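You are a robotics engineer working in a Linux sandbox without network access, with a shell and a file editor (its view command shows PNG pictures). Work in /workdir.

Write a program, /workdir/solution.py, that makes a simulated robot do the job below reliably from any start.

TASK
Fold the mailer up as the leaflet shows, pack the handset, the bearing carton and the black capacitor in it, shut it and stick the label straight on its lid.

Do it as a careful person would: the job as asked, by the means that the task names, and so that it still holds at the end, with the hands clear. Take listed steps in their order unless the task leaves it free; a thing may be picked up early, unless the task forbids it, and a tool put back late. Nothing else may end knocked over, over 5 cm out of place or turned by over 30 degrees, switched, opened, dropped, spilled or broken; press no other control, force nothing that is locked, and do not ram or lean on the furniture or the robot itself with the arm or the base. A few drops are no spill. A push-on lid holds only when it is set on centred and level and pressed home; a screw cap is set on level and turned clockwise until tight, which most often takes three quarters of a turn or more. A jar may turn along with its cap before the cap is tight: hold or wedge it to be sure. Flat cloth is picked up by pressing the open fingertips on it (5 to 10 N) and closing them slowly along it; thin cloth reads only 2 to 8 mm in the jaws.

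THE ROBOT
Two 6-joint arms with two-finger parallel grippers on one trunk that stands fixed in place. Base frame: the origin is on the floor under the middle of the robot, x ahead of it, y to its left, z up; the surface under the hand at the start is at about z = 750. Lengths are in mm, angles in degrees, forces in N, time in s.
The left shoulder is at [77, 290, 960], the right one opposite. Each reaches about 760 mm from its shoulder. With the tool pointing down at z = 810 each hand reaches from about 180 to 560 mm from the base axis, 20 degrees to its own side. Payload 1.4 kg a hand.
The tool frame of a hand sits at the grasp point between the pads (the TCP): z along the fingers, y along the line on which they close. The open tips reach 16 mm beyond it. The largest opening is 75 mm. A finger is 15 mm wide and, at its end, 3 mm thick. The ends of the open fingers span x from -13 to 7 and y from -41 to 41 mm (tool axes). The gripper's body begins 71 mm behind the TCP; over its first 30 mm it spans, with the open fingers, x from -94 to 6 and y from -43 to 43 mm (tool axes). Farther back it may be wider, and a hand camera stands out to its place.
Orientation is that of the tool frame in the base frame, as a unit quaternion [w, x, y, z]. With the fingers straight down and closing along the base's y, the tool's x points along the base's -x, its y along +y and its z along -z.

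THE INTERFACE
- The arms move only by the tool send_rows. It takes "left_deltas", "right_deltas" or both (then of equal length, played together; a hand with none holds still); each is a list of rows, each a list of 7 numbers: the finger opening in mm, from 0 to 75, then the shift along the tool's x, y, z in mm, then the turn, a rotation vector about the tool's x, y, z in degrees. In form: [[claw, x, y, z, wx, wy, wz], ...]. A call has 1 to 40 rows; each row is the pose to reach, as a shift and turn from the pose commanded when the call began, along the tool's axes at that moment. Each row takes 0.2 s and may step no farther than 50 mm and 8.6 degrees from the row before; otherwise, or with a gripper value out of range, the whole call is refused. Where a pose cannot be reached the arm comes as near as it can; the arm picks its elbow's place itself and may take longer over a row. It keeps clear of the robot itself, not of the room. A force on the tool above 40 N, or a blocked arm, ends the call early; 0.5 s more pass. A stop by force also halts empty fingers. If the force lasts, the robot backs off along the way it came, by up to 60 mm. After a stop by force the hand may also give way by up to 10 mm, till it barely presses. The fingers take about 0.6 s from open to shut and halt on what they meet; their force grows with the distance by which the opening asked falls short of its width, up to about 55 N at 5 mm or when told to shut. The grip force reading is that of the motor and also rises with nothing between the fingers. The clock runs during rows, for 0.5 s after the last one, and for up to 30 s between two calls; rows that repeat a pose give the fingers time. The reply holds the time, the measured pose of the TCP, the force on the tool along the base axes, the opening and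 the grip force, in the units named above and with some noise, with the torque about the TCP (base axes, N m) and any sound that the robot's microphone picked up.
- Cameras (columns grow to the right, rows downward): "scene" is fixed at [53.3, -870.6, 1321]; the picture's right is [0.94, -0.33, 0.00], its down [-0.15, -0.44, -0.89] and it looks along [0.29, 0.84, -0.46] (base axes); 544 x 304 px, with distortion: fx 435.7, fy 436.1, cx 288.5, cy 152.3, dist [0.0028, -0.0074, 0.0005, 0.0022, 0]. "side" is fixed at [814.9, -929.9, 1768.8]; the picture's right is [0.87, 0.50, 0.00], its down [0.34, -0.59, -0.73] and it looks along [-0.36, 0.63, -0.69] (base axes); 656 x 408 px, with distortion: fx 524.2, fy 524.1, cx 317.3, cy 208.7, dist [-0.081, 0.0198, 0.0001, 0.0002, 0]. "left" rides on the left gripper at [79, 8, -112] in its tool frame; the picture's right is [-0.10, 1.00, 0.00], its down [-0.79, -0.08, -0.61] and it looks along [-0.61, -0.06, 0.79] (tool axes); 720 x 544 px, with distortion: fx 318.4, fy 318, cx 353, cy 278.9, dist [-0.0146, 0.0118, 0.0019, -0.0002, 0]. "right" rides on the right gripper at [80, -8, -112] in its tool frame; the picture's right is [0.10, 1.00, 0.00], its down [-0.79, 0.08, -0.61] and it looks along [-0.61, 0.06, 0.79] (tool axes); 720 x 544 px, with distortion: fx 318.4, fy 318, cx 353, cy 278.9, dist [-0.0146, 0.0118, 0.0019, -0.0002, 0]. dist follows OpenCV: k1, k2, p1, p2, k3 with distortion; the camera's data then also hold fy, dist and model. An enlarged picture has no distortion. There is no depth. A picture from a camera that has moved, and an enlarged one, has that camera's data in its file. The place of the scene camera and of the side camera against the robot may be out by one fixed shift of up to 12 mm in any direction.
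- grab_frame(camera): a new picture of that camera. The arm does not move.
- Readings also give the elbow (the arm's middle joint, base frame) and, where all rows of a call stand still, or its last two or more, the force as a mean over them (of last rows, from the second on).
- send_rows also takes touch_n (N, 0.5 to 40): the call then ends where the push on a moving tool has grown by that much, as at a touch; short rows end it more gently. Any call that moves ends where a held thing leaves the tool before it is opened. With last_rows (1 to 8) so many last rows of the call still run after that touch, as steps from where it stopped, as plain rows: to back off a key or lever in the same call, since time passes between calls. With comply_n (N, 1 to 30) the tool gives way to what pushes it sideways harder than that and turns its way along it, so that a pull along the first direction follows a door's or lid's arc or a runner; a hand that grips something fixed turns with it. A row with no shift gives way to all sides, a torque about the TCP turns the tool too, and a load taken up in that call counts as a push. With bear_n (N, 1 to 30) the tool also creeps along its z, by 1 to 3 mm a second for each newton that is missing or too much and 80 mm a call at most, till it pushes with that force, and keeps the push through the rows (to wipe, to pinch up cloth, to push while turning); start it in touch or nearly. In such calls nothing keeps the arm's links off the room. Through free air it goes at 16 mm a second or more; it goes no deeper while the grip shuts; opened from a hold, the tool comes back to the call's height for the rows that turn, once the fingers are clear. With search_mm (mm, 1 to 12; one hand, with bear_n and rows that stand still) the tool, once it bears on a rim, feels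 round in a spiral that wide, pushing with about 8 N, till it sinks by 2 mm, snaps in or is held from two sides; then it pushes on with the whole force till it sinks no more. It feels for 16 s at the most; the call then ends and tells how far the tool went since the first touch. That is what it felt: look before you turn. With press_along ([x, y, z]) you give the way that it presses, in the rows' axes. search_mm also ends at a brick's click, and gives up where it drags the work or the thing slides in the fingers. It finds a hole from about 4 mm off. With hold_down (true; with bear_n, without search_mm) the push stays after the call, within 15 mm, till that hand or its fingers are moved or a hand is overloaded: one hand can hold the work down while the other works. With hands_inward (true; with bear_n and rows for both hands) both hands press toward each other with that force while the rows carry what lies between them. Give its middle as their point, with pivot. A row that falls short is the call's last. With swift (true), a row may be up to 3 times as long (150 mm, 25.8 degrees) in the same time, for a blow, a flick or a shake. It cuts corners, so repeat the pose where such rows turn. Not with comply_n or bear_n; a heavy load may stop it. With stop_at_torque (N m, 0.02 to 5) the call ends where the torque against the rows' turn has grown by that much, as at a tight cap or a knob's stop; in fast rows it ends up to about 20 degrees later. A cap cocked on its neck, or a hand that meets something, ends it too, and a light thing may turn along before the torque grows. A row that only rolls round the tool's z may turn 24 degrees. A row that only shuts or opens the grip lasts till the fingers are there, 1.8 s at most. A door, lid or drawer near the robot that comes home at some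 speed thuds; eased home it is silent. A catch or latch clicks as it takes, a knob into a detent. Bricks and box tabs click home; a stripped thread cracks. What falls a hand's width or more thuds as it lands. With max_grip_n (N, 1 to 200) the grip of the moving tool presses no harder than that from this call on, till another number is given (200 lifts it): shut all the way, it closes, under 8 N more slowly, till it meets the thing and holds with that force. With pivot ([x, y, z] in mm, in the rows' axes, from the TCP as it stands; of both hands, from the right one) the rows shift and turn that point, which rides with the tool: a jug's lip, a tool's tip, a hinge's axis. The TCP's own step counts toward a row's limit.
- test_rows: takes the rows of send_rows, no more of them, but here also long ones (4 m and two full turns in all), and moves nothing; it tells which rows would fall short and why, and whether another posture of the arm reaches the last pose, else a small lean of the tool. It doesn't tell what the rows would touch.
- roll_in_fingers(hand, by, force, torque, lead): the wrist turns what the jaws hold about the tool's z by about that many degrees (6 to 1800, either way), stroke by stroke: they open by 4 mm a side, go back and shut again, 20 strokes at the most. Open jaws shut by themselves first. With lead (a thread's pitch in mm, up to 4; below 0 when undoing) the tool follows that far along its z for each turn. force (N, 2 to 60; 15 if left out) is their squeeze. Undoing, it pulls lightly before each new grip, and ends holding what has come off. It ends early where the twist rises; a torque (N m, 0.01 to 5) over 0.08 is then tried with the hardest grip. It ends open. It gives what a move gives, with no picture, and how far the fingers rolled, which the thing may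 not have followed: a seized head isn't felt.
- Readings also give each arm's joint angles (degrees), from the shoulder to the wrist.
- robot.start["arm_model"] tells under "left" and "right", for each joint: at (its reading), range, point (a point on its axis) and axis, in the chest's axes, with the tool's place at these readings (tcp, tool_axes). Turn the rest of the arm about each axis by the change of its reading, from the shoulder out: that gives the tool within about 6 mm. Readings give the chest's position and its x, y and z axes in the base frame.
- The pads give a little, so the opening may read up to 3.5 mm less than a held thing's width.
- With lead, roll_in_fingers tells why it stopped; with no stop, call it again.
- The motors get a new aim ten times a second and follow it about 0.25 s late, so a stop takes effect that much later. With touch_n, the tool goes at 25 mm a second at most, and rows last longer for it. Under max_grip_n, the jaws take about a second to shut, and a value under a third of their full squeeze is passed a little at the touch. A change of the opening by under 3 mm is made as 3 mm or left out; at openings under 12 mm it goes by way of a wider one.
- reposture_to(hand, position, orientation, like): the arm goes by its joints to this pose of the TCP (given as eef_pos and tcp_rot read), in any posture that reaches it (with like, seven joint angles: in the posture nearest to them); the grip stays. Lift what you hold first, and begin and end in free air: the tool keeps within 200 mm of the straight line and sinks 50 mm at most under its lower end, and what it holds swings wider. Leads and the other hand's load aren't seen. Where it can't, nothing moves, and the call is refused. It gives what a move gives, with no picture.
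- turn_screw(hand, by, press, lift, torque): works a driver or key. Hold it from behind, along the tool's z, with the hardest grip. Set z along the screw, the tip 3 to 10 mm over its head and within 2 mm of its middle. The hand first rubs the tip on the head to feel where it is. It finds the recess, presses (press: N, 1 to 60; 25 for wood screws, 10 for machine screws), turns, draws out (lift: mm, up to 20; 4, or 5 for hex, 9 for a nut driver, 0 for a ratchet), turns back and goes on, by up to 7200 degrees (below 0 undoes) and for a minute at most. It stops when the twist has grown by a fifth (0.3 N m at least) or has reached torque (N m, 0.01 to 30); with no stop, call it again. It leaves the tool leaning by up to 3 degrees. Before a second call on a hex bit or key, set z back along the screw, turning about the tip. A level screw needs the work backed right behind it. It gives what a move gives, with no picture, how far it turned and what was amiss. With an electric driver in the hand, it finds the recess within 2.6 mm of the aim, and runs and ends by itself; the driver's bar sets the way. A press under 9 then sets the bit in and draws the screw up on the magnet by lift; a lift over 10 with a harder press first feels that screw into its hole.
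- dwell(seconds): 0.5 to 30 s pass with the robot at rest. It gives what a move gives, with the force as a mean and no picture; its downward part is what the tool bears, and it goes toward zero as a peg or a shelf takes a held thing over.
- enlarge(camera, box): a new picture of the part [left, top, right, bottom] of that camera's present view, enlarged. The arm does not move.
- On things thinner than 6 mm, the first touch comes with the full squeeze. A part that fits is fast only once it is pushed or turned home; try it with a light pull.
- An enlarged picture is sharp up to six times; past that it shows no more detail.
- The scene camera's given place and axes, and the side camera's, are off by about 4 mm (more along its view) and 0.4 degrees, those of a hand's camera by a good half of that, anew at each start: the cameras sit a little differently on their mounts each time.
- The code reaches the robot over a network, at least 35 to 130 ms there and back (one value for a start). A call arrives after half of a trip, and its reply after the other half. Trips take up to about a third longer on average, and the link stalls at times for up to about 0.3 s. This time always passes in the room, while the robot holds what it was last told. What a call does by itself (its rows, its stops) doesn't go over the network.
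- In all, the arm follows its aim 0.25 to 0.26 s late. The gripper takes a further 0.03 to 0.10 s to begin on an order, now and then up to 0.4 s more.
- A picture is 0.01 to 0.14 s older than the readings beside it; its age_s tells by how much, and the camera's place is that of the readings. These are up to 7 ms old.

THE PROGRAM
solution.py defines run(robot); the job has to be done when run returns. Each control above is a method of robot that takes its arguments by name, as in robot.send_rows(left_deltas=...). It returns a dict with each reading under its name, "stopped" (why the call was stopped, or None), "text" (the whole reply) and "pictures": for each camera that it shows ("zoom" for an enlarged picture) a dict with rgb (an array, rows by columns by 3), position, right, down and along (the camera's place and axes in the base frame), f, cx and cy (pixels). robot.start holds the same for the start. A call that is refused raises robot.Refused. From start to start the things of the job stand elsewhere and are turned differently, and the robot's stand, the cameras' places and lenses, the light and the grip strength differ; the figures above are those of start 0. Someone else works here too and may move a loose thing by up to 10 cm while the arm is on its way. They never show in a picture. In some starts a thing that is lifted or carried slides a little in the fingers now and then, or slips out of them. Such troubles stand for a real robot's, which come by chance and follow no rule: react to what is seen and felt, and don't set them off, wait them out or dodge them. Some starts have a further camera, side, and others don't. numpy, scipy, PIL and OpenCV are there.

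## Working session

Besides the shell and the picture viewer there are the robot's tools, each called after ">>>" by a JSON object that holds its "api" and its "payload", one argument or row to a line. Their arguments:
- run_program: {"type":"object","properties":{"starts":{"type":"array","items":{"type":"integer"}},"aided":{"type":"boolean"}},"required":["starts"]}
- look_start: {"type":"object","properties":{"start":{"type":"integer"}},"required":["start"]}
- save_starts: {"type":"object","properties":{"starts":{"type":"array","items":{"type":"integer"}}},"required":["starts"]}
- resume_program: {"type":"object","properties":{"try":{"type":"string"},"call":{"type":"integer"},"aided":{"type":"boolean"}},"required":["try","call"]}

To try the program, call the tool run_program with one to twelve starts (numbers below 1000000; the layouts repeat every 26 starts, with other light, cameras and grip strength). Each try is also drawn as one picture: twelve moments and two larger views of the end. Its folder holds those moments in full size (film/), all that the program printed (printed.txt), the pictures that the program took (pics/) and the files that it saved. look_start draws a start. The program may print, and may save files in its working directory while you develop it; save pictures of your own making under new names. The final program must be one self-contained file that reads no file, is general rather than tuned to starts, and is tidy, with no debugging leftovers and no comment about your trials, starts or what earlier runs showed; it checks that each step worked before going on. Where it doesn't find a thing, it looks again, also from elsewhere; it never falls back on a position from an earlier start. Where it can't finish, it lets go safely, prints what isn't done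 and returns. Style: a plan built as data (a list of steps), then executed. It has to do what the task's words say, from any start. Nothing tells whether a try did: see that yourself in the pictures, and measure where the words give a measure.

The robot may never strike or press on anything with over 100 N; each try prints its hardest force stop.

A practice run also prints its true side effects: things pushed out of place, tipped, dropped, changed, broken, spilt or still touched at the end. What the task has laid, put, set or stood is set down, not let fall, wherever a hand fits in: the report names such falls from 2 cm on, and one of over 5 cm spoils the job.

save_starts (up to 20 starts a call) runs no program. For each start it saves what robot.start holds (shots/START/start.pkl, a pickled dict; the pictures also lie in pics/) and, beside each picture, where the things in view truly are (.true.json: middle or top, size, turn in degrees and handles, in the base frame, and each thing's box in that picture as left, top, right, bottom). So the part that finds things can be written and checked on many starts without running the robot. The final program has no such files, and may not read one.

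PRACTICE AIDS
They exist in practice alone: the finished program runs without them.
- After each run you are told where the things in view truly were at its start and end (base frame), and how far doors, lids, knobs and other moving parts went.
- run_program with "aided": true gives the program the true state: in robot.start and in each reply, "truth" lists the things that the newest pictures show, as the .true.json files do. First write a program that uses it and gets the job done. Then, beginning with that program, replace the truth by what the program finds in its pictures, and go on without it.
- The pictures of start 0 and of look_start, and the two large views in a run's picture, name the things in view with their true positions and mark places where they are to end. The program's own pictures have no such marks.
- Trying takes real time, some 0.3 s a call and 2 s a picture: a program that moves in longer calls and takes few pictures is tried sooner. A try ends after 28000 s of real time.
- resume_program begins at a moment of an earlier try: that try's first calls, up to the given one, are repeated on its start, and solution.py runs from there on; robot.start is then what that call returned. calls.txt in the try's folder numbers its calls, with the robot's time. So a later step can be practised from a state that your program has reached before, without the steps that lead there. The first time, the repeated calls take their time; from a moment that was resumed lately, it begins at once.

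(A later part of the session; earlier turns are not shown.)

```bash
cd /workdir; cat sol/80_fold.py
```

```text
# ---------------------------------------------------------------------------- lifting the blank off the board

OVERHANG = 35
SEESAW_TILT = 17
FRONT_BENDS = (70, 64, 58, 52)
FIRST_BEND = 64
BACK_BENDS = (160, 156, 152)
UPRIGHT = 74        # from this angle on, the side walls will draw a wall or an ear upright
PIN_LEAVES = 125
WING_SPOT = (186, 120)
SCRAPE_FORCE = 6    # keeps a fingertip on the board while it pushes the blank's edge


def overhang(cell, floor):
    """How far the front wall's right corner stands out over the board's edge."""
    return cell.edge - apply(floor, (-118, -83, 0))[0]


def tipping_yaws(cell):
    """Between these yaws the left hand reaches the wing and the right one keeps clear of the robot's stand."""
    return np.interp(cell.edge, (250, 350), (-19.5, -16)), np.interp(cell.edge, (200, 250), (-7.5, -3))


def ready_to_tip(cell, floor):
    least, most = tipping_yaws(cell)
    return abs(overhang(cell, floor) - OVERHANG) < 8 and least < yaw_of(floor) < most


@lru_cache(maxsize=None)
def blank_rim():
    """Points on the flat blank's outline that a fingertip can stand beside, and the outward directions."""
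    points, outward = (np.vstack(part) for part in zip(*map(panel_edges, PANELS)))
    covered = lambda spots: np.any([inside(panel[3], spots) for panel in PANELS.values()], axis=0)
    along = np.cross(UP, outward)
    rim = ~covered(points + 4 * outward)
    free = rim.copy()
    for sideways in (-14, 0, 14):
        free &= covered(points - 3 * outward + sideways * along)
        for out in (5, 18, 30):
            free &= ~covered(points + out * outward + sideways * along)
    return points[rim], points[free], outward[free]


def slide_room(cell, floor, pivot, angle):
    """How near the blank comes to anything else while it turns about a pivot."""
    things = [apply(T, block_cloud((-l / 2, l / 2), (-w / 2, w / 2), (0, 0), 15))
              for name, T in cell.items.items() for l, w, _ in [ITEMS[name][0]]]
    things = np.vstack(things + [apply(cell.label, block_cloud(*FEEDER[:2], (0, 0), 15))])[:, :2]
    rooms = []
    for part in np.linspace(0, angle, int(abs(angle) / 6) + 2)[1:]:
        moved = about(pivot, rz(part)) @ floor
        rim = apply(moved, blank_rim()[0][::2])[:, :2]
        rooms += [np.linalg.norm(rim[:, None] - things, axis=2).min(), cell.edge + BOARD_DEPTH + 25 - rim[:, 0].max(),
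                  rim[:, 0].min() - cell.edge + 90]
    return min(rooms)


def turns_that_ready(cell, floor):
    """Turns about a point of the blank that leave it ready to be tipped: (cost, pivot, angle)."""
    spots = [(0, 198), (0, 160), (0, 110), (0, 50), (0, -50), (0, -110), (0, -160), (0, -198), (-90, 105), (-90, 0),
             (87, 105), (87, 0), (87, -105), (185, 105), (185, 0), (185, -105)]
    turns = []
    for pivot in apply(floor, np.c_[spots, np.full(len(spots), CARD / 2)]):
        angles = np.arange(*np.add(tipping_yaws(cell), (2, -2)), 0.25) - yaw_of(floor)
        misses = np.array([abs(overhang(cell, about(pivot, rz(a)) @ floor) - OVERHANG) for a in angles])
        if misses.min() < 2 and pivot[0] > cell.edge + 25:
            angle = angles[misses.argmin()]
            room = slide_room(cell, floor, pivot, angle)
            end = about(pivot, rz(angle)) @ floor
            cost = max(0, 25 - room) ** 2 / 10 + 0.5 * abs(yaw_of(end) + 11) + 0.05 * abs(end[1, 3]) + 0.1 * abs(angle)
            turns.append((cost, pivot, angle))
    return sorted(turns, key=lambda turn_: turn_[0])


def turns_toward_ready(cell):
    """The turns to try next, best first; where one will not do, the first of two."""
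    floor = cell.mailer.floor
    turns = turns_that_ready(cell, floor)
    if turns and turns[0][0] < 25:
        return turns
    for spot, yaw in product(product((-30, 30, 87, 150), (-60, 0, 60)), (-35, -20, 0, 12)):
        pivot, angle = apply(floor, (*spot, CARD / 2)), yaw - yaw_of(floor)
        second = turns_that_ready(cell, about(pivot, rz(angle)) @ floor) if abs(angle) > 4 else []
        if second:
            cost = max(0, 25 - slide_room(cell, floor, pivot, angle)) ** 2 / 10 + 0.1 * abs(angle)
            turns.append((8 + cost + second[0][0], pivot, angle))
    return sorted(turns, key=lambda turn_: turn_[0])


def plan_turn(cell, pivot, angle):
    """Which hand pushes the blank's edge to turn it, its poses, and the ways that it pushes."""
    _, points, outward = blank_rim()
    points, outward = apply(cell.mailer.floor, points), outward @ cell.mailer.floor[:3, :3].T
    ways = np.sign(angle) * np.cross(UP, points - pivot)
    levers = np.linalg.norm(ways, axis=1)
    square = -(ways * outward).sum(1) / levers
    motions = [about(pivot, rz(a)) for a in np.linspace(0, angle, int(abs(angle) / 12) + 2)]
    for i in np.argsort(-square ** 4 * np.minimum(levers, 300))[:40:3]:
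        spots = [apply(motion, (*points[i, :2], BOARD_Z)) for motion in motions]
        pushes = [-motion[:3, :3] @ outward[i] for motion in motions]
        if square[i] < 0.8 or min(spot[0] for spot in spots) < cell.edge + 20:
            continue
        hand = 'left' if np.mean(spots, axis=0)[1] > pivot[1] else 'right'

        def place(rotation, k):
            j = max(0, k - 2)
            T = standing(spots[j], rotation)
            T = pose(-pushes[j] * (((apply(T, FINGER_ENDS) - spots[j]) @ pushes[j]).max() + 9 * (k < 2))) @ T
            return raised(T, 25 * (k == 0)) if abs(rotation[:, 2] @ pushes[j]) < 0.4 else None

        rotations = leaning(cell, (0, 15, 30))
        scenes = [cell.obstacles(hand, without=('other hand',))] * (len(spots) + 2)
        try:
            poses = cell.choose(hand, rotations, place, scenes, change=swivel_costs(rotations),
                                penalties=np.array([10 * (1 + R[2, 2]) for R in rotations]))
        except Trouble:
            continue
        pin = pin_pose(cell, OTHER[hand], [pivot], toward=(0, -SIGN[hand], 3), without=('other hand',), beside=swept_by(cell, hand, poses))
        return hand, poses[1:], pushes, pin
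    raise Trouble('no edge of the blank can be pushed')


def look_at_flat_blank(cell, hand, doubt=(15, 15, 0.3, 0.2, 0.2, 5)):
    cell.travel(hand, cell.vantage(hand, cell.mailer.point('floor', 0, 40 * SIGN[hand]), 300))
    cell.look([hand], floor_doubt=doubt)


def slide_to_edge(cell):
    """Turn the blank about a fingertip until its right front corner stands out over the board's edge."""
    for _ in range(6):
        if ready_to_tip(cell, cell.mailer.floor):
            return
        for _, pivot, angle in turns_toward_ready(cell)[:12]:
            try:
                hand, poses, pushes, pin = plan_turn(cell, pivot, angle)
                break
            except Trouble:
                continue
        else:
            break
        park(cell, hand)
        come_down(cell, OTHER[hand], pin, 7)
        come_down(cell, hand, poses[0], SCRAPE_FORCE)
        force = 4.0
        cell.glide(hand, poses[1:], force * np.array(pushes) - SCRAPE_FORCE * UP, 50)
        for _ in range(2):
            force = float(np.clip(force + 0.8 * cell.push_force(hand, pushes[-1]), 1, 10))
            cell.glide(hand, poses[-1:], force * pushes[-1] - SCRAPE_FORCE * UP, 50)
        lift_off(cell, hand)
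        lift_off(cell, OTHER[hand])
        cell.mailer = cell.mailer.moved(about(pivot, rz(angle)))
        park(cell, OTHER[hand])
        look_at_flat_blank(cell, hand)
    raise Trouble('the blank cannot be slid to the edge of the board')


def tipped(cell, tilt):
    return cell.mailer.moved(about((cell.edge, 0, BOARD_Z), ry(-tilt)))


def tip_blank(cell):
    """Press the overhanging corner down, so that the lid rises off the board."""
    spot = (-108, -72, CARD / 2)
    flat, high = cell.mailer, tipped(cell, SEESAW_TILT)
    T = pin_pose(cell, 'right', [flat.point('front', *spot)], [high], leans=(0, 12, 24, 34), without=('other hand',))
    park(cell, 'right')
    cell.travel('left', cell.vantage('left', high.point('lid', 130, 60), 280, heading=-70, lean=40, mailer=tipped(cell, 30),
                                     beside=swept_by(cell, 'right', [T, raised(T, 25)])))
    come_down(cell, 'right', T, 1, 15)
    lowered = pose(high.point('front', *spot) - flat.point('front', *spot)) @ T
    push_through(cell, 'right', [lowered], [-4 * UP], speed=20)
    cell.mailer = high
    cell.look(['left'], floor_doubt=(8, 8, 10, 2, 7, 3))


def drawn_in(cell):
    return pose((max(0, 250 - cell.edge), 0, 0))


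def laid_flat(cell):
    """The tipped blank with its floor back on the board, clear of the robot's stand."""
    normal = cell.mailer.floor[:3, 2]
    back = about((cell.edge, cell.mailer.floor[1, 3], BOARD_Z), turn(np.degrees(np.cross(normal, UP))))
    return cell.mailer.moved(drawn_in(cell) @ back).level()


def hinged(flat, angle):
    """The blank swung up about its front crease."""
    return Mailer(flat.floor @ about(PANELS['front'][1], ry(-angle)), flat.angles | {'front': angle})


def take_wing(cell):
    """Take the raised blank by its left wing, with a grip that can swing it far up."""
    flat = laid_flat(cell)
    plan = lambda bend: pinch_poses(cell, 'left', 'left wing', WING_SPOT, [cell.mailer, hinged(flat, 28), hinged(flat, bend)],
                                    range(-100, -39, 3), [27], [-1], 75, ('other hand',))
    pinch(cell, 'left', first_way(plan, FRONT_BENDS)[1], 75)
    cell.mailer = cell.mailer.folded({'left wing': 27})
    lift_off(cell, 'right')


def bend_front_wall(cell):
    """Hold the front wall down and swing the rest up, so that the wall will stand off the board."""
    flat, follow = laid_flat(cell), holding(cell, 'left', 'left wing')
    cell.mailer = hinged(flat, 16)
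    cell.glide('left', [follow(cell.mailer)])

    def plan(bend):
        states = [hinged(flat, angle) for angle in np.linspace(16, bend, 5)]
        poses = [follow(state) for state in states]
        if joint_margin(cell.arms['left'].readings_for(poses[-1])) < 2:
            raise Trouble('the left hand cannot swing the blank up')
        spots = [flat.point('front', -70, y, CARD / 2) for y in (45, 25)]
        return states, poses, pin_pose(cell, 'right', spots, states, beside=swept_by(cell, 'left', poses))

    states, poses, pin = first_way(plan, FRONT_BENDS)
    come_down(cell, 'right', pin, PIN_FORCE + 2)
    cell.glide('left', poses[1:], [2.7 * state.floor[:3, 2] for state in states[1:]], wait=3)
    cell.glide('left', poses[:1:-1], ZERO, 90)
    lift_off(cell, 'right')
    cell.glide('left', poses[1:2])
    cell.mailer = states[1].folded({'front': sprung_back(states[-1].angles['front']) - 2})


def carry(cell, hand, panel, wish, suits, lift=35):
    """Carry the mailer by a held panel to the free place that is nearest to a wish (x, y, yaw) and suits."""
    arm, start, follow = cell.arms[hand], cell.mailer, holding(cell, hand, panel)
    here = place_of(start)
    moved = lambda place: start.moved(lying(*place) @ inv(lying(*here)))
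    things = cKDTree(cell.obstacles(hand, without=('other hand', *PANELS)))
    cloud = apply(inv(lying(*here)), thinned(np.vstack([start.cloud(), Mailer(lying(*here), start.angles).cloud()]), 10))
    room = lambda floor: things.query(apply(floor, cloud), distance_upper_bound=30)[0].min()
    least = min(12, room(lying(*here)) - 2)
    places = [here] + [place for place in product(wish[0] + np.arange(-45, 46, 15), wish[1] + np.arange(-120, 121, 15),
                                                  wish[2] + np.arange(-12, 13, 6)) if place[0] > cell.edge + 75]
    costs = [off_place(place, wish) + 3 * max(0, 30 - room(lying(*place))) + 15 * (place != here) for place in places]
    for _, place in sorted(zip(costs, places))[:60]:
        floors = [raised(blend(lying(*here), lying(*place), t), lift) for t in np.linspace(0, 1, 6)] + [lying(*place)]
        poses = [follow(start.moved(floor @ inv(lying(*here)))) for floor in floors] if place != here else []
        if all(joint_margin(arm.readings_for(T)) > 4 and room(floor) > least for T, floor in zip(poses, floors)) and suits(place):
            if poses:
                cell.glide(hand, poses, ZERO, 80)
            cell.mailer = moved(place)
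            return
    raise Trouble('there is no good place for the mailer')


def back_swing(cell, mailer, start, end, opening=0):
    """The states in which the back wall is folded over, and the poses of the hand that holds the wing."""
    states = stages(mailer.folded({'back': start}), 'back', PIN_LEAVES, 16)
    states += stages(states[-1], 'back', end, 10)[1:]
    return states, pinch_poses(cell, 'left', 'left wing', WING_SPOT, states, range(-135, -94, 5), range(-30, 41, 5),
                               [-1], opening, ('other hand',))


def work_place(cell):
    """Where both hands have room to work on the blank: x, y and yaw."""
    return 425, max(np.clip(cell.end - 380, -50, 0), cell.label[1, 3] + 310), 0


def place_off_feeder(cell):
    """Far enough from the label's feeder for the right hand to get under the right flap."""
    return 425, max(work_place(cell)[1], cell.label[1, 3] + 390), 0


def packing_place(cell):
    return 425, min(work_place(cell)[1], 0), 0


def off_place(place, wish):
    return abs(np.subtract(place, wish)) @ (1, 0.5, 2)


def place_of(mailer):
    return *mailer.floor[:2, 3], mailer.yaw()


def carry_blank(cell):
    suits = lambda place: possible(back_swing, cell, Mailer(lying(*place), cell.mailer.angles), FIRST_BEND, BACK_BENDS[1])
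    watch(cell, 'right')
    carry(cell, 'left', 'left wing', work_place(cell), suits)
    watch(cell, 'right')
    cell.look(['right'], {'front': 5, 'back': 3, 'lid': 3}, (8, 8, 8, 3, 3, 3))


def floor_points(cell, *spots):
    return [cell.mailer.point('floor', x, y, CARD / 2) for x, y in spots]


def pin_under_lid(cell):
    states = stages(cell.mailer.folded({'back': 70}), 'back', PIN_LEAVES, 10)
    points = floor_points(cell, (5, -50), (0, -68), (-10, -60), (-20, -60))
    return pin_pose(cell, 'right', points, states, (35, 43, 51), (-0.5, -1, 1))


def swing_wing(cell):
    follow, states = holding(cell, 'left', 'left wing'), stages(cell.mailer, 'back', FIRST_BEND, 12)[1:]
    cell.glide('left', [follow(state) for state in states], [3.4 * state.poses['lid'][:3, 2] for state in states])
    cell.mailer = states[-1]


def bend_back_wall(cell):
    """Press the floor down and swing the wing up as far as this grip allows."""
    high, follow = cell.mailer, holding(cell, 'left', 'left wing')
    front = high.point('floor', -56, 0)
    flat = Mailer(lying(*front[:2], high.yaw()) @ pose((56, 0, 0)), high.angles)
    lowering = [Mailer(blend(high.floor, flat.floor, t), flat.angles | {'back': 32 * t}) for t in (0.33, 0.67, 1)]
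    cell.mailer = lowering[-1]
    T = pin_under_lid(cell)
    cell.mailer = high
    presses = [pose(apply(state.floor @ inv(flat.floor), apply(T, TIP)) - apply(T, TIP)) @ T for state in (high, *lowering)]
    cell.travel('right', raised(presses[0], 25), 0)
    cell.glide('right', presses[:1])
    cell.drive({'right': cell.path_through('right', presses[1:], -8 * UP),
                'left': cell.path_through('left', [follow(state) for state in lowering])}, 40)
    cell.glide('right', [T], -PIN_FORCE * UP)
    cell.mailer = lowering[-1]
    swing_wing(cell)
    snap(cell, 'swung', ('side',)); tipinfo(cell, 'left'); tipinfo(cell, 'right')


def retake_wing(cell):
    """Take the wing again if it was lost while the lid was still low."""
    if not cell.pinches('left') and cell.mailer.angles['back'] < 50:
        states = stages(cell.mailer, 'back', FIRST_BEND, 22)
        bend = cell.mailer.angles['left wing'] + 12
        grip = pinch_poses(cell, 'left', 'left wing', WING_SPOT, states, range(-120, -39, 4), [bend], [-1], 50, ('other hand',))[1]
        come_down(cell, 'right', pin_under_lid(cell), PIN_FORCE)
        pinch(cell, 'left', grip, 50)
        cell.mailer = cell.mailer.folded({'left wing': bend})
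        swing_wing(cell)


def raise_back_wall(cell):
    """Shift the grip and fold the lid far over the floor; the finger that holds the floor leaves on the way."""
    if cell.pinches('left'):
        states, poses = first_way(lambda end: back_swing(cell, cell.mailer, FIRST_BEND, end), BACK_BENDS)
        cell.grip('left', 14)
        cell.glide('left', poses[:1], 3 * states[0].poses['lid'][:3, 2])
    else:
        states, (_, _, *poses) = first_way(lambda end: back_swing(cell, cell.mailer, cell.mailer.angles['back'], end, 50), BACK_BENDS)
        come_down(cell, 'right', pin_under_lid(cell), PIN_FORCE)
        pinch(cell, 'left', poses[0], 50)
    squeeze(cell, 'left', PINCH_FORCE + 10)
    snap(cell, 'regrasped', ('side',)); tipinfo(cell, 'left'); tipinfo(cell, 'right')
    pinned = sum(state.angles['back'] <= PIN_LEAVES for state in states)
    forces = [3.8 * state.poses['lid'][:3, 2] - 2 * UP for state in states]
    cell.glide('left', poses[1:pinned], forces[1:pinned])
    cell.mailer = states[pinned - 1]
    snap(cell, 'pin leaves', ('side',)); tipinfo(cell, 'left'); tipinfo(cell, 'right')
    T = cell.arms['right'].target()
    cell.glide('right', [T, backed(raised(T, 8), 110)], ZERO, 90)
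    cell.mailer = states[-1]
    watch(cell, 'right')
    snap(cell, 'unpinned')
    cell.glide('left', poses[pinned:], -5 * UP, wait=1)
    snap(cell, 'over', ('scene', 'side', 'right')); tipinfo(cell, 'left')
    cell.wait(4)
    rest = sum(state.angles['back'] < 86 for state in states)
    cell.glide('left', poses[rest:][::-1], ZERO)
    cell.mailer = states[rest].folded({'left wing': 0})
    let_go(cell, 'left')
    cell.mailer = cell.mailer.folded({'back': 88})
    watch(cell, 'left')
    cell.look(HANDS, {'back': 10, 'lid': 6, 'left wing': 12})


def raise_front_wall(cell):
    """Hold the blank down and push the wall over in line with that finger, so that the blank does not turn."""
    states = stages(cell.mailer, 'front', overfold(87))
    T = pin_pose(cell, 'left', floor_points(cell, (26, 93), (22, 93)), states, (34, 42, 51), (0.2, 1, 0))
    come_down(cell, 'left', T, PIN_FORCE + 2)
    fold_over(cell, 'right', 'front', [(-107, 62), (-98, 62)], 87, UPRIGHT, {'back': 3, 'left front ear': 10, 'right front ear': 10})
    lift_off(cell, 'left')
    watch(cell, 'left')
    cell.look(HANDS, {'front': 3, 'back': 3, 'left front ear': 5, 'right front ear': 5})


def hold_box(cell, hand):
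    """Pinch the front wall on the hand's own side and press the box onto the board."""
    if cell.pinches(hand):
        return
    s = SIGN[hand]
    states = [cell.mailer, tilted(cell.mailer, OTHER[hand], CURL[0][0])]
    plan = lambda lean: pinch_poses(cell, hand, 'front', (-102, 41 * s), states, [-s * lean], [89], opening=30)
    grip = first_way(plan, (45, 38, 30))[1]
    pinch(cell, hand, grip)
    cell.glide(hand, [grip], -PIN_FORCE * UP)
    cell.mailer = cell.mailer.folded({'front': 89})
    cell.look(HANDS, {'front': 3}, HELD_DOWN)


def release_box(cell, hand):
    if cell.pinches(hand):
        cell.glide(hand, [cell.arms[hand].target()], ZERO)
        let_go(cell, hand)
    watch(cell, hand)
    cell.look(HANDS, {'front': 3, 'back': 3, 'lid': 3})


def shift_box(cell, hand, place):
    """Draw the held box to a place, unless it is about there."""
    wish = place(cell)
    if off_place(place_of(cell.mailer), wish) > 20 or place_of(cell.mailer)[1] < wish[1] - 12:
        park(cell, OTHER[hand])
        cell.glide(hand, [cell.arms[hand].target()], ZERO)
        carry(cell, hand, 'front', wish, lambda found: found[1] > wish[1] - 12, 4)
        cell.glide(hand, [cell.arms[hand].target()], -PIN_FORCE * UP)
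        watch(cell, OTHER[hand])
        cell.look(HANDS, {'front': 3, 'back': 3, 'lid': 3})


def fold_back_ear(cell, side):
    """Push low, lest the wall tips the ear into the flap, and rub downward at the end, lest the wall falls back."""
    s, box = SIDES[side], cell.mailer
    rotations = [aim(box.yaw() - s * heading, lean, s * spin)
                 for heading, lean, spin in product(range(0, 106, 15), (25, 35, 45, 55, 62), range(45, 136, 15))]
    lid = box.folded({'back': box.angles['back'] + 4}).cloud(set(PANELS) - {'lid', 'tuck', f'{side} wing'})
    fold_over(cell, side, f'{side} back ear', [(x, 116 * s) for x in (77, 77, 68)], 92, UPRIGHT, {'back': 10, 'front': 2},
              rotations=rotations, beside=lid)


def fold_front_ear(cell, side):
    fold_over(cell, side, f'{side} front ear', [(-73, 120 * SIDES[side])], 88, UPRIGHT, {'back': 3, 'front': 2})


def square_back_wall(cell, side):
    """A folded wall gives easily backward; push it upright again by the lid's wing."""
    if cell.mailer.angles['back'] > 84:
        return
    wing = f'{side} wing'
    states = stages(cell.mailer, 'back', 95, 10)
    forces = [1.2 * state.poses[wing][:3, 2] for state in states]
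    poses = sweep_poses(cell, side, wing, (180, 100 * SIDES[side]), states, forces, leaning(cell, (45, 57, 70)))
    cell.travel(side, poses[0], 0)
    cell.glide(side, poses[1:3])
    cell.glide(side, poses[3:], forces[1:], 40, wait=0.6)
    cell.mailer = states[-1]
    snap(cell, 'squared'); tipinfo(cell, side)
    cell.glide(side, poses[-2::-1], ZERO)
    cell.mailer = cell.mailer.folded({'back': 88})
    watch(cell, side)
    cell.look(HANDS, {'back': 10, 'lid': 5, wing: 14}, HELD_DOWN)


# How high the holder lifts a side flap's end, and the angles of its outer and inner wall.
CURL = ((57, 0, 0), (36, 9, 7), (16, 18, 13), (0, 28, 20), (0, 45, 28), (0, 62, 34), (0, 78, 38), (0, 90, 42))
# The inner wall's angle, the opening of the jaws and how far they lean in over the box.
ROLL = ((42, 64, 14), (70, 64, 14), (92, 64, 14), (112, 50, 12), (135, 38, 7), (157, 22, 0))
ROLL_AGAIN = ((98, 56, 16), *ROLL[-3:])
FLAP_END = 212
FRONT_HELD = 87     # the side wall's top catches on a front wall that leans in, and on its ear if it leans far out


def tilted(mailer, side, lift):
    """The box with the end of one side flap lifted; it rests on the other side's wall, or on its flap's end."""
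    s, rest = SIDES[side], 87 if mailer.angles[f'{OTHER[side]} outer'] > 45 else FLAP_END
    return Mailer(mailer.floor @ about((0, -rest * s, 0), rx(s * np.degrees(lift / (rest + FLAP_END)))), mailer.angles)


def curled(mailer, side, outer, inner):
    return mailer.folded({f'{side} outer': outer, f'{side} top': inner / 2, f'{side} inner': inner / 2})


def curl_of(mailer, side):
    return mailer.angles[f'{side} outer'], mailer.angles[f'{side} top'] + mailer.angles[f'{side} inner']


def rolled_in(cell, side):
    return np.greater(curl_of(cell.mailer, side), (83, 164 if side in cell.clicked else 175)).all()


def curl_forces(states, side):
    return np.array([state.poses[f'{side} inner'][:3, 2] * (1 + state.angles[f'{side} inner'] / 14) for state in states])


def roll_poses(cell, side, steps):
    """How the jaws straddle a raised wall while one finger rolls its inner wall over; the last pose squeezes it."""
    s, box = SIDES[side], cell.mailer
    states = [curled(box, side, 90, inner) for inner, _, _ in steps] + [curled(box, side, 90, 180)]
    handled = tuple(f'{side} {part}' for part in ('outer', 'top', 'inner', 'front ear', 'back ear'))

    def place(lean, k):
        R = box.floor[:3, :3] @ rx(-s * steps[k][2] if k < len(steps) else 0) @ aim(0, lean, 0)
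        if k == len(steps):
            return standing(box.point('floor', 0, 83.5 * s, 22), R)
        touch = standing(states[k].point(f'{side} inner', 0, 191 * s, -CARD / 2), R, -states[k].poses[f'{side} inner'][:3, 2])
        return touch @ pose((0, s * steps[k][1] / 2, 0))

    return states, cell.choose(side, range(8, 37, 4), place, [cell.obstacles(side, state, handled) for state in states],
                               [opening for _, opening, _ in steps] + [10], forces=[ZERO] * len(steps) + [-20 * UP])


def seat_tabs(cell, hand, T):
    """Squeeze the rolled wall shut and slide the fingers down it till both tabs click into the floor."""
    before = cell.clicks
    for force in (7, 10, 7, 12):
        cell.arms[hand].opening = 0
        insist(cell, hand, T, ZERO, 20, wait=1.2, max_grip_n=15)
        if cell.arms[hand].width < 3:
            raise Trouble(f'the {hand} fingers miss the wall')
        T = T @ pose((0, -cell.miss(hand) @ T[:3, 1], 0))
        snap(cell, 'squeezed', (OTHER[hand],)); tipinfo(cell, hand)
        insist(cell, hand, raised(T, -14), -1.8 * force * UP, 15, wait=0.6, max_grip_n=force)
        snap(cell, 'slid', (OTHER[hand],)); tipinfo(cell, hand)
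        cell.glide(hand, [cell.arms[hand].tool()], ZERO)
        if cell.clicks > before:
            cell.clicked.add(hand)
        if cell.clicks > before + 1:
            return
        cell.grip(hand, 16)
        cell.glide(hand, [raised(T, 4)])
    raise Trouble('the tabs do not click into the floor')


def lift_flap(cell, side, follow):
    """Tilt the held box till its flap is seen high enough for a fingertip to get under it; gives the lift that took."""
    holder, box, lift = OTHER[side], cell.mailer, CURL[0][0]
    cell.mailer = tilted(box, side, lift)
    cell.glide(holder, [follow(box)], ZERO)
    for _ in range(4):
        cell.glide(holder, [follow(tilted(box, side, lift))], ZERO)
        cell.settle(holder)
        cell.look(HANDS, {'front': 3, f'{side} outer': 2, f'{holder} outer': 2}, (3, 3, 4, 4, 4, 2))
        lack = BOARD_Z + CURL[0][0] - cell.mailer.point(f'{side} inner', 0, FLAP_END * SIDES[side])[2]
        report(cell, 'tilt %.1f lack %.1f' % (lift, lack))
        if lack < 6:
            return lift
        lift += min(25, lack)
    raise Trouble(f'the {side} flap does not come off the board')


def curl_flap(cell, side, follow, ending):
    """Get a fingertip under a side flap, tilting the box while the flap lies low, and push the flap upright."""
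    holder, box, (outer, inner) = OTHER[side], cell.mailer, curl_of(cell.mailer, side)
    steps = CURL if outer < 18 else [(0, min(outer, 70), inner)] + [step for step in CURL if step[1] > min(outer, 70) + 6]
    states = [tilted(curled(box, side, *angles), side, lift) for lift, *angles in steps]
    lowered, forces = sum(lift > 0 for lift, _, _ in steps), curl_forces(states, side)
    scale = lift_flap(cell, side, follow) / CURL[0][0] if lowered else 0
    poses = sweep_poses(cell, side, f'{side} inner', (0, 191 * SIDES[side]), states, forces, ending=ending[:3, :3])
    cell.travel(side, poses[0], 0)
    cell.glide(side, poses[1:3])
    if lowered:
        lowering = [follow(tilted(box, side, scale * lift)) for lift, _, _ in CURL[1:lowered + 1]]
        cell.drive({side: cell.path_through(side, poses[3:lowered + 3], forces[1:lowered + 1]),
                    holder: cell.path_through(holder, lowering)}, 40)
        cell.glide(holder, [follow(box)], -PIN_FORCE * UP)
    cell.glide(side, poses[lowered + 3:], forces[lowered + 1:])
    cell.arms[side].opening = 13


def raise_sprung_wall(cell, side, straddle):
    """Straddle a rolled wall that has sprung open, as it lies, and swing it upright."""
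    point, axis = cell.mailer.hinge(f'{side} outer')
    poses = [about(point, turn(axis * (angle - 90))) @ straddle for angle in spaced(curl_of(cell.mailer, side)[0] - 6, 90, 12)]
    cell.travel(side, backed(poses[0], 50), ROLL_AGAIN[0][1])
    cell.glide(side, poses[:1])
    cell.glide(side, poses[1:], -2 * SIDES[side] * cell.mailer.floor[:3, 1] - UP, 40)


def lean_front_wall(cell, holder):
    """Turn the jaws that hold the front wall till it leans out a little, or stands square once a side wall holds it."""
    arm, (point, axis) = cell.arms[holder], cell.mailer.hinge('front')
    inward = arm.tool()[:3, 1] * np.sign(arm.tool()[:3, 1] @ cell.mailer.floor[:3, 0])
    excess = np.degrees(np.arccos(inward[2])) - (89.5 if cell.clicked else FRONT_HELD)
    if excess > 1:
        insist(cell, holder, about(point, turn(-excess * axis)) @ arm.target(), None, 40)


def roll_side(cell, side):
    """Raise the side wall, roll its inner wall in over the ears and squeeze it home."""
    holder, box = OTHER[side], cell.mailer
    follow, steps = holding(cell, holder, 'front', True), ROLL if curl_of(box, side)[1] < 60 else ROLL_AGAIN
    rolled, rolls = roll_poses(cell, side, steps)
    if steps is ROLL:
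        curl_flap(cell, side, follow, rolls[0])
    else:
        raise_sprung_wall(cell, side, rolls[0])
    drift = pose((cell.arms[holder].tip() - apply(follow(box), TIP)) * (1, 1, 0))
    lean_front_wall(cell, holder)
    forces = curl_forces(rolled, side) - 2.5 * SIDES[side] * box.floor[:3, 1]
    for k, (inner, opening, _) in enumerate(steps):
        cell.mailer = rolled[k].moved(drift)
        snap(cell, 'rolling', ()) if k == 0 else 0; tipinfo(cell, side)
        insist(cell, side, drift @ rolls[k], forces[k] if inner < 120 else -3 * UP, 40, opening=opening)
        if cell.miss(side)[2] < -12:
            raise Trouble(f'the {side} hand is held up by something')
    cell.glide(holder, [cell.arms[holder].tool()], -2 * UP)
    cell.mailer = rolled[-1].moved(drift)
    seat_tabs(cell, side, drift @ rolls[-1])
    let_go(cell, side, 30, 75)
    watch(cell, side)
    cell.look(HANDS, {f'{side} outer': 3, f'{side} inner': 8, 'back': 2, 'lid': 3}, HELD_DOWN)
```

```bash
cd /workdir; cat sol/90_plan.py; cat mk.py
```

```text
# ---------------------------------------------------------------------------- the plan

Stage = namedtuple('Stage', 'job done creases steps')      # creases: those that a mishap in this stage may leave anywhere


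def bent(*limits):
    """The check that creases, each followed by its least angle, are folded."""
    return lambda cell: all(cell.mailer.angles[crease] > least for crease, least in zip(limits[::2], limits[1::2]))


def side_stages(side, place):
    holder, back_ear, front_ear = OTHER[side], f'{side} back ear', f'{side} front ear'
    return [Stage(f'fold the {side} ears in', bent(back_ear, UPRIGHT, front_ear, UPRIGHT), ['back', back_ear, front_ear],
                  [(hold_box, holder), (shift_box, holder, place), (square_back_wall, side), (fold_back_ear, side),
                   (fold_front_ear, side)]),
            Stage(f'roll the {side} wall over its ears', lambda cell: rolled_in(cell, side),
                  ['back', f'{side} outer', f'{side} top', f'{side} inner'],
                  [(hold_box, holder), (square_back_wall, side), (roll_side, side)])]


def packing_stage(name):
    return Stage(f'pack the {name}', lambda cell: packed(cell, name) and not still_to_slide(cell, name), [],
                 [(park, 'right'), (put_in, name), (slide_over, name)])


PLAN = [
    Stage('find the mailer, the items and the label', lambda cell: cell.label is not None, None,
          [(find_mailer,), (calibrate_arms,), (survey,)]),
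    Stage('clear the space', lambda cell: not in_the_way(cell), [], [(clear_space,)]),
    Stage('lift the lid off the board', bent('back', 15), ['front', 'back', 'left wing'],
          [(slide_to_edge,), (clear_space,), (tip_blank,), (take_wing,), (bend_front_wall,), (carry_blank,), (bend_back_wall,)]),
    Stage('fold the back wall up', bent('back', UPRIGHT), ['back', 'lid', 'left wing'], [(retake_wing,), (raise_back_wall,)]),
    Stage('fold the front wall up', bent('front', UPRIGHT), ['front'], [(raise_front_wall,)]),
    *side_stages('left', work_place),
    Stage('let the box go', lambda cell: not cell.pinches('right'), [], [(release_box, 'right')]),
    *side_stages('right', place_off_feeder),
    Stage('draw the box to where it is packed', lambda cell: off_place(place_of(cell.mailer), packing_place(cell)) < 60, [],
          [(hold_box, 'left'), (shift_box, 'left', packing_place), (release_box, 'left')]),
    *map(packing_stage, PLACES),
    Stage('fold the tuck and the right wing in', bent('tuck', FLAPS['tuck'][2], 'right wing', FLAPS['right wing'][2]),
          ['lid', 'tuck', 'right wing'],
          [(look_at_box,), (hold_lid, 'left', 'left wing'), (fold_flap, 'right', 'tuck'), (fold_flap, 'right', 'right wing'),
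           (release_lid, 'left')]),
    Stage('fold the left wing in', bent('left wing', FLAPS['left wing'][2]), ['lid', 'tuck', 'left wing'],
          [(hold_lid, 'right', 'tuck'), (fold_flap, 'left', 'left wing'), (release_lid, 'right')]),
    Stage('shut the lid', bent('lid', SHUT - 4), ['lid', 'tuck'], [(shut_lid,), (press_lid,)]),
    Stage('peel the label off its feeder', lambda cell: cell.label_grip is not None, [], [(peel_label,)]),
    Stage('stick the label on the lid', lambda cell: cell.labelled, [], [(lay_label,), (stick_label,), (smooth_label,)]),
    Stage('leave the lid shut', bent('lid', SHUT - 4), ['lid'], [(shut_lid,), (press_lid,)]),
]


# ---------------------------------------------------------------------------- carrying it out

ATTEMPTS = 5


def free_hand(cell, hand):
    """Stop pressing, let go and draw back."""
    arm = cell.arms[hand]
    insist(cell, hand, arm.tool(), ZERO, 60)
    if arm.tip()[2] < BOARD_Z + 15:
        with suppress(Trouble):
            insist(cell, hand, raised(arm.target(), 9), ZERO, 40)
    if arm.tip()[2] < BOARD_Z + 100 or cell.touches(hand, 40):
        cell.grip(hand, min(75, arm.width + 14))
        for distance in (70, 35):
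            with suppress(Trouble):
                return insist(cell, hand, backed(arm.target(), distance), ZERO, 60)


def recover(cell, creases):
    """After a mishap: free the hands, the working one first, but for one that holds the label; see how the mailer lies now."""
    hands = [hand for hand in (cell.working, OTHER[cell.working]) if hand == 'left' or cell.label_grip is None]
    for hand in hands:
        free_hand(cell, hand)
    if creases is None:
        return
    cell.mailer = cell.mailer.level()
    for height in (30, 110):
        with suppress(Trouble):
            for hand in hands:
                watch(cell, hand, height)
            cell.look(hands, dict.fromkeys(creases, 22), (30, 30, 0.3, 0.2, 0.2, 12))
            return cell.look(hands, dict.fromkeys(creases, 5))
    raise Trouble('the mailer is not to be seen')


def perform(cell, action, *arguments):
    action(cell, *arguments)


def carry_out(cell, stage):
    """Take a stage's steps and check its result; after a mishap, look again and try anew."""
    for _ in range(ATTEMPTS):
        try:
            for step in stage.steps:
                perform(cell, *step)
            if stage.done(cell):
                return True
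            raise Trouble('the result is not as it should be')
        except (Trouble, cell.robot.Refused) as trouble:
            print(f'Trying to {stage.job}: {trouble}')
        with suppress(Trouble, cell.robot.Refused):
            recover(cell, stage.creases)
            if stage.done(cell):
                return True
    return False


def run(robot):
    cell = Cell(robot)
    for number, stage in enumerate(PLAN):
        if not carry_out(cell, stage):
            print('Not done: ' + '; '.join(later.job for later in PLAN[number:]) + '.')
            break
    else:
        print('The mailer is folded, packed, shut and labelled.')
    for hand, action in product(HANDS, (free_hand, park)):
        with suppress(Trouble, robot.Refused):
            action(cell, hand)
"""mk.py [final] [stop=K] [from=RUNDIR:K] [extra.py ...] -> solution.py"""
import sys,glob,pickle,re
a=sys.argv[1:]; out='\n\n'.join(open(f).read() for f in sorted(glob.glob('/workdir/sol/*.py')))
if 'final' in a:
    out=''.join(l for l in out.splitlines(True) if not re.match(r"\s+(snap\(|tipinfo\(|report\(|print\('   )",l))
else:
    o=dict(x.split('=') for x in a if '=' in x); R=None
    if 'from' in o:
        r,k=o['from'].split(':'); R=(r,int(k)); f='/workdir/runs/%s/ck%02d.pkl'%R
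        print('resume try',r,'call',pickle.load(open(f,'rb'))['n'])
    out+=open('/workdir/dev/harness.py').read()+'\nRESUME=%r\nSTOP=%s\nTRIES=%s\n'%(R,o.get('stop'),o.get('tries',2))
    for x in a:
        if x.endswith('.py'): out+=open(x).read()
compile(out,'s','exec'); open('/workdir/solution.py','w').write(out)
```

View /workdir/runs/106_start386/film.png

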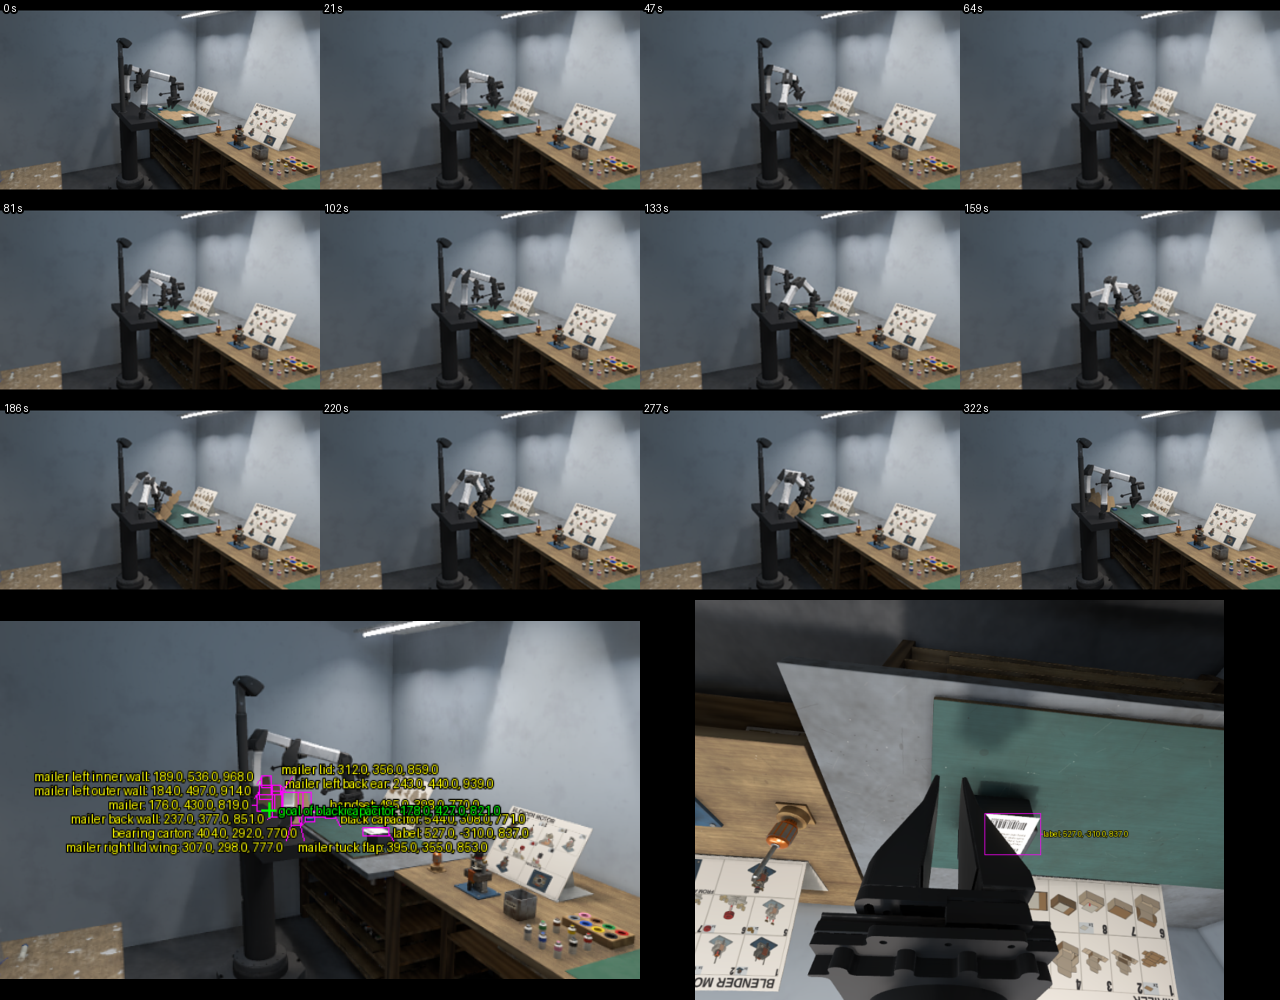

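```bash
cd /workdir; ls runs/106_start386 runs/106_start386/pics | head -120; sed -n 160,200p runs/106_start386/calls.txt | cut -c1-250; cat dev/harness.py; cat dev/noside.py
```

```text
runs/106_start386:
calls.txt
ck00.pkl
ck01.pkl
ck02.pkl
ck03.pkl
ck04.pkl
ck05.pkl
ck06.pkl
ck07.pkl
ck08.pkl
detail.txt
film
film.png
log.pkl
pics
printed.txt
solution.py
v0007.pkl
v0010.pkl
v0013.pkl
v0016.pkl
v0019.pkl
v0022.pkl
v0025.pkl
v0030.pkl
v0033.pkl
v0036.pkl
v0039.pkl
v0042.pkl
v0045.pkl
v0048.pkl
v0051.pkl
v0054.pkl
v0057.pkl
v0062.pkl
v0065.pkl
v0072.pkl
v0075.pkl
v0088.pkl
v0101.pkl
v0108.pkl
v0113.pkl
v0114.pkl
v0141.pkl
v0142.pkl
v0149.pkl
v0150.pkl
v0161.pkl
v0162.pkl
v0184.pkl
v0185.pkl
v0186.pkl
v0201.pkl
v0202.pkl
v0203.pkl
v0208.pkl
v0209.pkl
v0210.pkl
v0217.pkl
v0218.pkl
v0219.pkl
v0220.pkl
v0221.pkl
v0234.pkl
v0235.pkl
v0236.pkl
v0241.pkl
v0242.pkl
v0243.pkl
v0250.pkl
v0251.pkl
v0252.pkl
v0253.pkl
v0254.pkl
v0267.pkl
v0268.pkl
v0269.pkl
v0274.pkl
v0275.pkl
v0276.pkl
v0283.pkl
v0284.pkl
v0285.pkl
v0286.pkl
v0287.pkl
v0300.pkl
v0301.pkl
v0302.pkl
v0307.pkl
v0308.pkl
v0309.pkl
v0316.pkl
v0317.pkl
v0318.pkl
v0319.pkl
v0320.pkl
v0333.pkl
v0334.pkl
v0335.pkl
v0340.pkl
v0341.pkl
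v0342.pkl

runs/106_start386/pics:
000_left.json
000_left.png
000_right.json
000_right.png
000_scene.json
000_scene.png
000_side.json
000_side.png
008_left.json
008_left.png
011_left.json
011_left.png
014_left.json
014_left.png
018_left.json
160 155.0 s send_rows
161 155.1 s grab_frame
162 155.2 s enlarge
163 155.6 s test_rows
164 158.8 s send_rows
165 158.9 s test_rows
166 160.4 s send_rows
167 160.5 s test_rows
168 161.4 s send_rows
169 161.5 s test_rows
170 166.5 s send_rows
171 166.6 s test_rows
172 167.8 s send_rows
173 168.0 s test_rows
174 170.0 s send_rows
175 173.5 s test_rows
176 173.6 s test_rows
177 175.4 s send_rows
178 175.5 s test_rows
179 176.8 s send_rows
180 176.9 s test_rows
181 180.1 s send_rows
182 180.2 s test_rows
183 184.9 s send_rows
184 185.1 s enlarge
185 185.2 s grab_frame
186 185.3 s grab_frame
187 185.5 s test_rows
188 186.3 s send_rows
189 186.4 s test_rows
190 187.2 s send_rows
191 187.3 s test_rows
192 188.5 s send_rows
193 188.6 s test_rows
194 190.2 s send_rows
195 190.4 s test_rows
196 192.2 s send_rows
197 192.4 s test_rows
198 196.2 s send_rows
199 196.4 s test_rows
200 198.0 s send_rows


# ======== dev harness
final_run=run
import pickle, time, traceback, glob, os
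np.set_printoptions(precision=1, suppress=True, linewidth=220)
import builtins
def print(*a,**k):
    t=' '.join(map(str,a))
    if LOGGING: open('detail.txt','a').write(t+'\n')
    if not LOGGING or t.startswith(('Trying','Not done','The mailer','   label-lid')): builtins.print(t[:150] if LOGGING else t,**k)
LOGGING=False
class Spy:
    def __init__(s, robot, n=0):
        s._r=robot; s.start=robot.start; s.Refused=robot.Refused; s.n=n; s.truth=robot.start.get('truth'); s.clock=0; s.pic=None; s.log=[]
    def __getattr__(s, name):
        f=getattr(s._r,name)
        def call(**k):
            r=f(**k); s.n+=1
            if r.get('truth') is not None: s.truth=r['truth']
            s.clock=r.get('clock',s.clock)
            for t in r.get('truth') or []:
                if t['name'] in ('mailer','label',*ITEMS):
                    p=np.array(t['centre']); o=s.__dict__.setdefault('last',{}).get(t['name'],p); s.last[t['name']]=p
                    if np.linalg.norm(p-o)>12: print('   MOVED',s.n,t['name'],o,'->',p,'yaw',t['yaw'],'tilt',t['tilt'])
            if r.get('pictures'): s.pic=list(r['pictures'].values())[0]
            for key in r:
                if 'sound' in key or 'heard' in key: print('   SOUND',s.n,key,r[key])
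            if name=='test_rows' and 'every row' not in r['text']: print('   VERDICT',s.n,r['text'][:200].replace('\n',' '))
            if name=='send_rows':
                t=r['text'].split('clock')[0].strip()
                if t or r['stopped']: print('   TEXT',s.n,r['stopped'],t[:400])
                for l in r['text'].split('\n'):
                    if 'out of reach' in l or 'leant' in l: print('   REACH',s.n,l[:220])
                s.log.append((s.n,{a:b for a,b in r.items() if a not in('pictures',)}))
            return r
        return call
def state_of(cell):
    d=dict(cell.__dict__); d.pop('robot'); d['arms']={h:dict(a.__dict__) for h,a in cell.arms.items()}
    d['mailer']=None if cell.mailer is None else (cell.mailer.floor,cell.mailer.angles); return d
def restore(cell,d):
    d=dict(d); arms={}; d.setdefault('clicks',0); d.setdefault('clicked',set()); d.setdefault('working','left'); d.setdefault('end',400. if d['label'] is None else d['label'][1,3]+760); d.setdefault('labelled',False); d.setdefault('label_grip',None)
    for h,a in d['arms'].items(): arms[h]=Arm(h); arms[h].__dict__.update(a)
    d['arms']=arms; d['mailer']=d['mailer'] and Mailer(*d['mailer']); cell.__dict__.update(d)
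TNAME={'front wall':'front','back wall':'back','lid':'lid','tuck flap':'tuck'}
def true_state(cell):
    fl=None; ang={}
    for t in cell.robot.truth or []:
        n=t['name']
        if n=='mailer': fl=(np.array(t['centre']),t['yaw']+90,t['tilt'])
        elif n.startswith('mailer ') and 'now' in t:
            k=n[7:]; k=TNAME.get(k,k).replace(' outer wall',' outer').replace(' inner wall',' inner').replace(' wall top',' top').replace(' lid wing',' wing'); ang[k]=t['now']
    return fl,ang
def short(n): return ''.join(w[0] for w in n.split()).upper() if ' ' in n else n
def report(cell,tag=''):
    m=cell.mailer; fl,ang=true_state(cell); s='   [%d t%.0f %s]'%(cell.robot.n,cell.robot.clock,tag)
    if m is not None:
        s+=' M %s yaw %.1f'%(m.floor[:3,3],m.yaw())
        if fl is not None:
            W=getattr(cell,'to_world',np.eye(4)); s+=' (true %s %.0f tilt %s)'%(apply(W,fl[0]),wrap(fl[1]+yaw_of(W)),fl[2])
        s+=' '+' '.join('%s %.0f/%s'%(short(n),m.angles.get(n,-999),'%.0f'%ang[n] if n in ang else '?') for n in list(CREASES)+[k for k in ang if k not in CREASES] if (abs(m.angles.get(n,9))>2.5 or abs(ang.get(n,0))>2.5) and not (m.angles['left inner']>45 and m.angles['right inner']>45 and not cell.items.get('handset',np.eye(4))[2,3]<762.5 and n.split()[-1] in ('ear','outer','top','inner')))
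    print(s)
def tipinfo(cell,h,tag=''):
    a=cell.arms[h]; print('   [%d %s] %s tip(m) %s miss %s F %s w %.1f'%(cell.robot.n,tag,h[0],apply(inv(cell.mailer.floor),a.tip()),cell.miss(h),a.force,a.width))
_view=Cell.view
def spy_view(cell,camera,*a):
    v=_view(cell,camera,*a)
    if isinstance(cell.robot,Spy):
        st=state_of(cell); st.pop('fixed')
        pickle.dump(dict(pic=cell.robot.pic,camera=v.camera,clear=np.packbits(v.clear),name=camera,state=st,truth=cell.robot.truth),open('v%04d.pkl'%cell.robot.n,'wb'))
    return v
Cell.view=spy_view
def snap(cell,tag='',cams=('scene','side')):
    if not cams: cell.robot.grab_frame(camera='scene')
    for c in cams:
        if c in HANDS or c in cell.fixed: cell.view(c)
    report(cell,tag)
def run(robot):
    global PLAN, recover, ATTEMPTS, LOGGING
    LOGGING=True
    k0=0; flat=[(i,st) for i,S in enumerate(PLAN) for st in S.steps]; ATTEMPTS=TRIES
    if RESUME:
        run_,k0=RESUME; ck=pickle.load(open(glob.glob('/workdir/runs/%s/ck%02d.pkl'%(run_,k0))[0],'rb'))
        cell=Cell.__new__(Cell); restore(cell,ck['state']); cell.robot=Spy(robot,ck['n'])
    else: cell=Cell(Spy(robot))
    class Stop(BaseException): pass
    skip=[k0]
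    def wrapped(k,action):
        def go(cell,*args):
            if k<skip[0]: return
            skip[0]=0
            if not os.path.exists('ck%02d.pkl'%k): pickle.dump(dict(state=state_of(cell),n=cell.robot.n),open('ck%02d.pkl'%k,'wb'))
            if k==STOP: raise Stop
            t=time.time(); c=time.process_time(); n=cell.robot.n; print('== %d %s %s (call %d)'%(k,action.__name__,' '.join(getattr(a,'__name__',a) for a in args),cell.robot.n))
            try: action(cell,*args)
            except Exception as e:
                print('FAILED',repr(e),[f.name+':'+str(f.lineno) for f in traceback.extract_tb(e.__traceback__)][1:])
                for h in HANDS: cell.mailer and tipinfo(cell,h)
                try: snap(cell,'fail',('scene','side','left','right'))
                except Exception as e2: print(repr(e2))
                raise
            finally: pickle.dump(cell.robot.log,open('log.pkl','wb'))
            if action is calibrate_arms:
                fl,_=true_state(cell)
                if fl is not None: cell.to_world=cell.mailer.floor@inv(lying(fl[0][0],fl[0][1],fl[1]))
            if cell.robot.n>n and action is not park: report(cell,'real %.0f cpu %.0f'%(time.time()-t,time.process_time()-c))
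        return go
    PLAN=[S._replace(steps=[(wrapped(k,st[0]),*st[1:]) for k,(j,st) in enumerate(flat) if j==i]) for i,S in enumerate(PLAN) if i>=flat[k0][0]]
    _recover=recover
    def recover(cell,creases):
        try: _recover(cell,creases)
        except Exception as e:
            print('RECOVERY FAILED',repr(e),[f.name+':'+str(f.lineno) for f in traceback.extract_tb(e.__traceback__)][1:]); raise
        finally: report(cell,'recovered')
    globals()['Cell']=lambda r:cell
    try: final_run(cell.robot)
    except Stop: pass
    snap(cell,'end',('side',))
    T={t['name']:t for t in cell.robot.truth or []}
    if 'label' in T and 'mailer lid' in T and hasattr(cell,'to_world'):
        t=T['label']; y=T['mailer']['yaw']+90 if 'mailer' in T else cell.mailer.yaw()-yaw_of(cell.to_world)
        print('   label-lid',rz(-y)@(np.subtract(t['centre'],T['mailer lid']['centre'])),'yaw %.0f'%wrap(t['yaw']+90-y,90),'tilt',t['tilt'])


_init=Spy.__init__
def _noside(s,robot,n=0):
    _init(s,robot,n); s.start=dict(s.start); s.start['pictures']={k:v for k,v in (s.start.get('pictures') or {}).items() if k!='side'}
Spy.__init__=_noside
```

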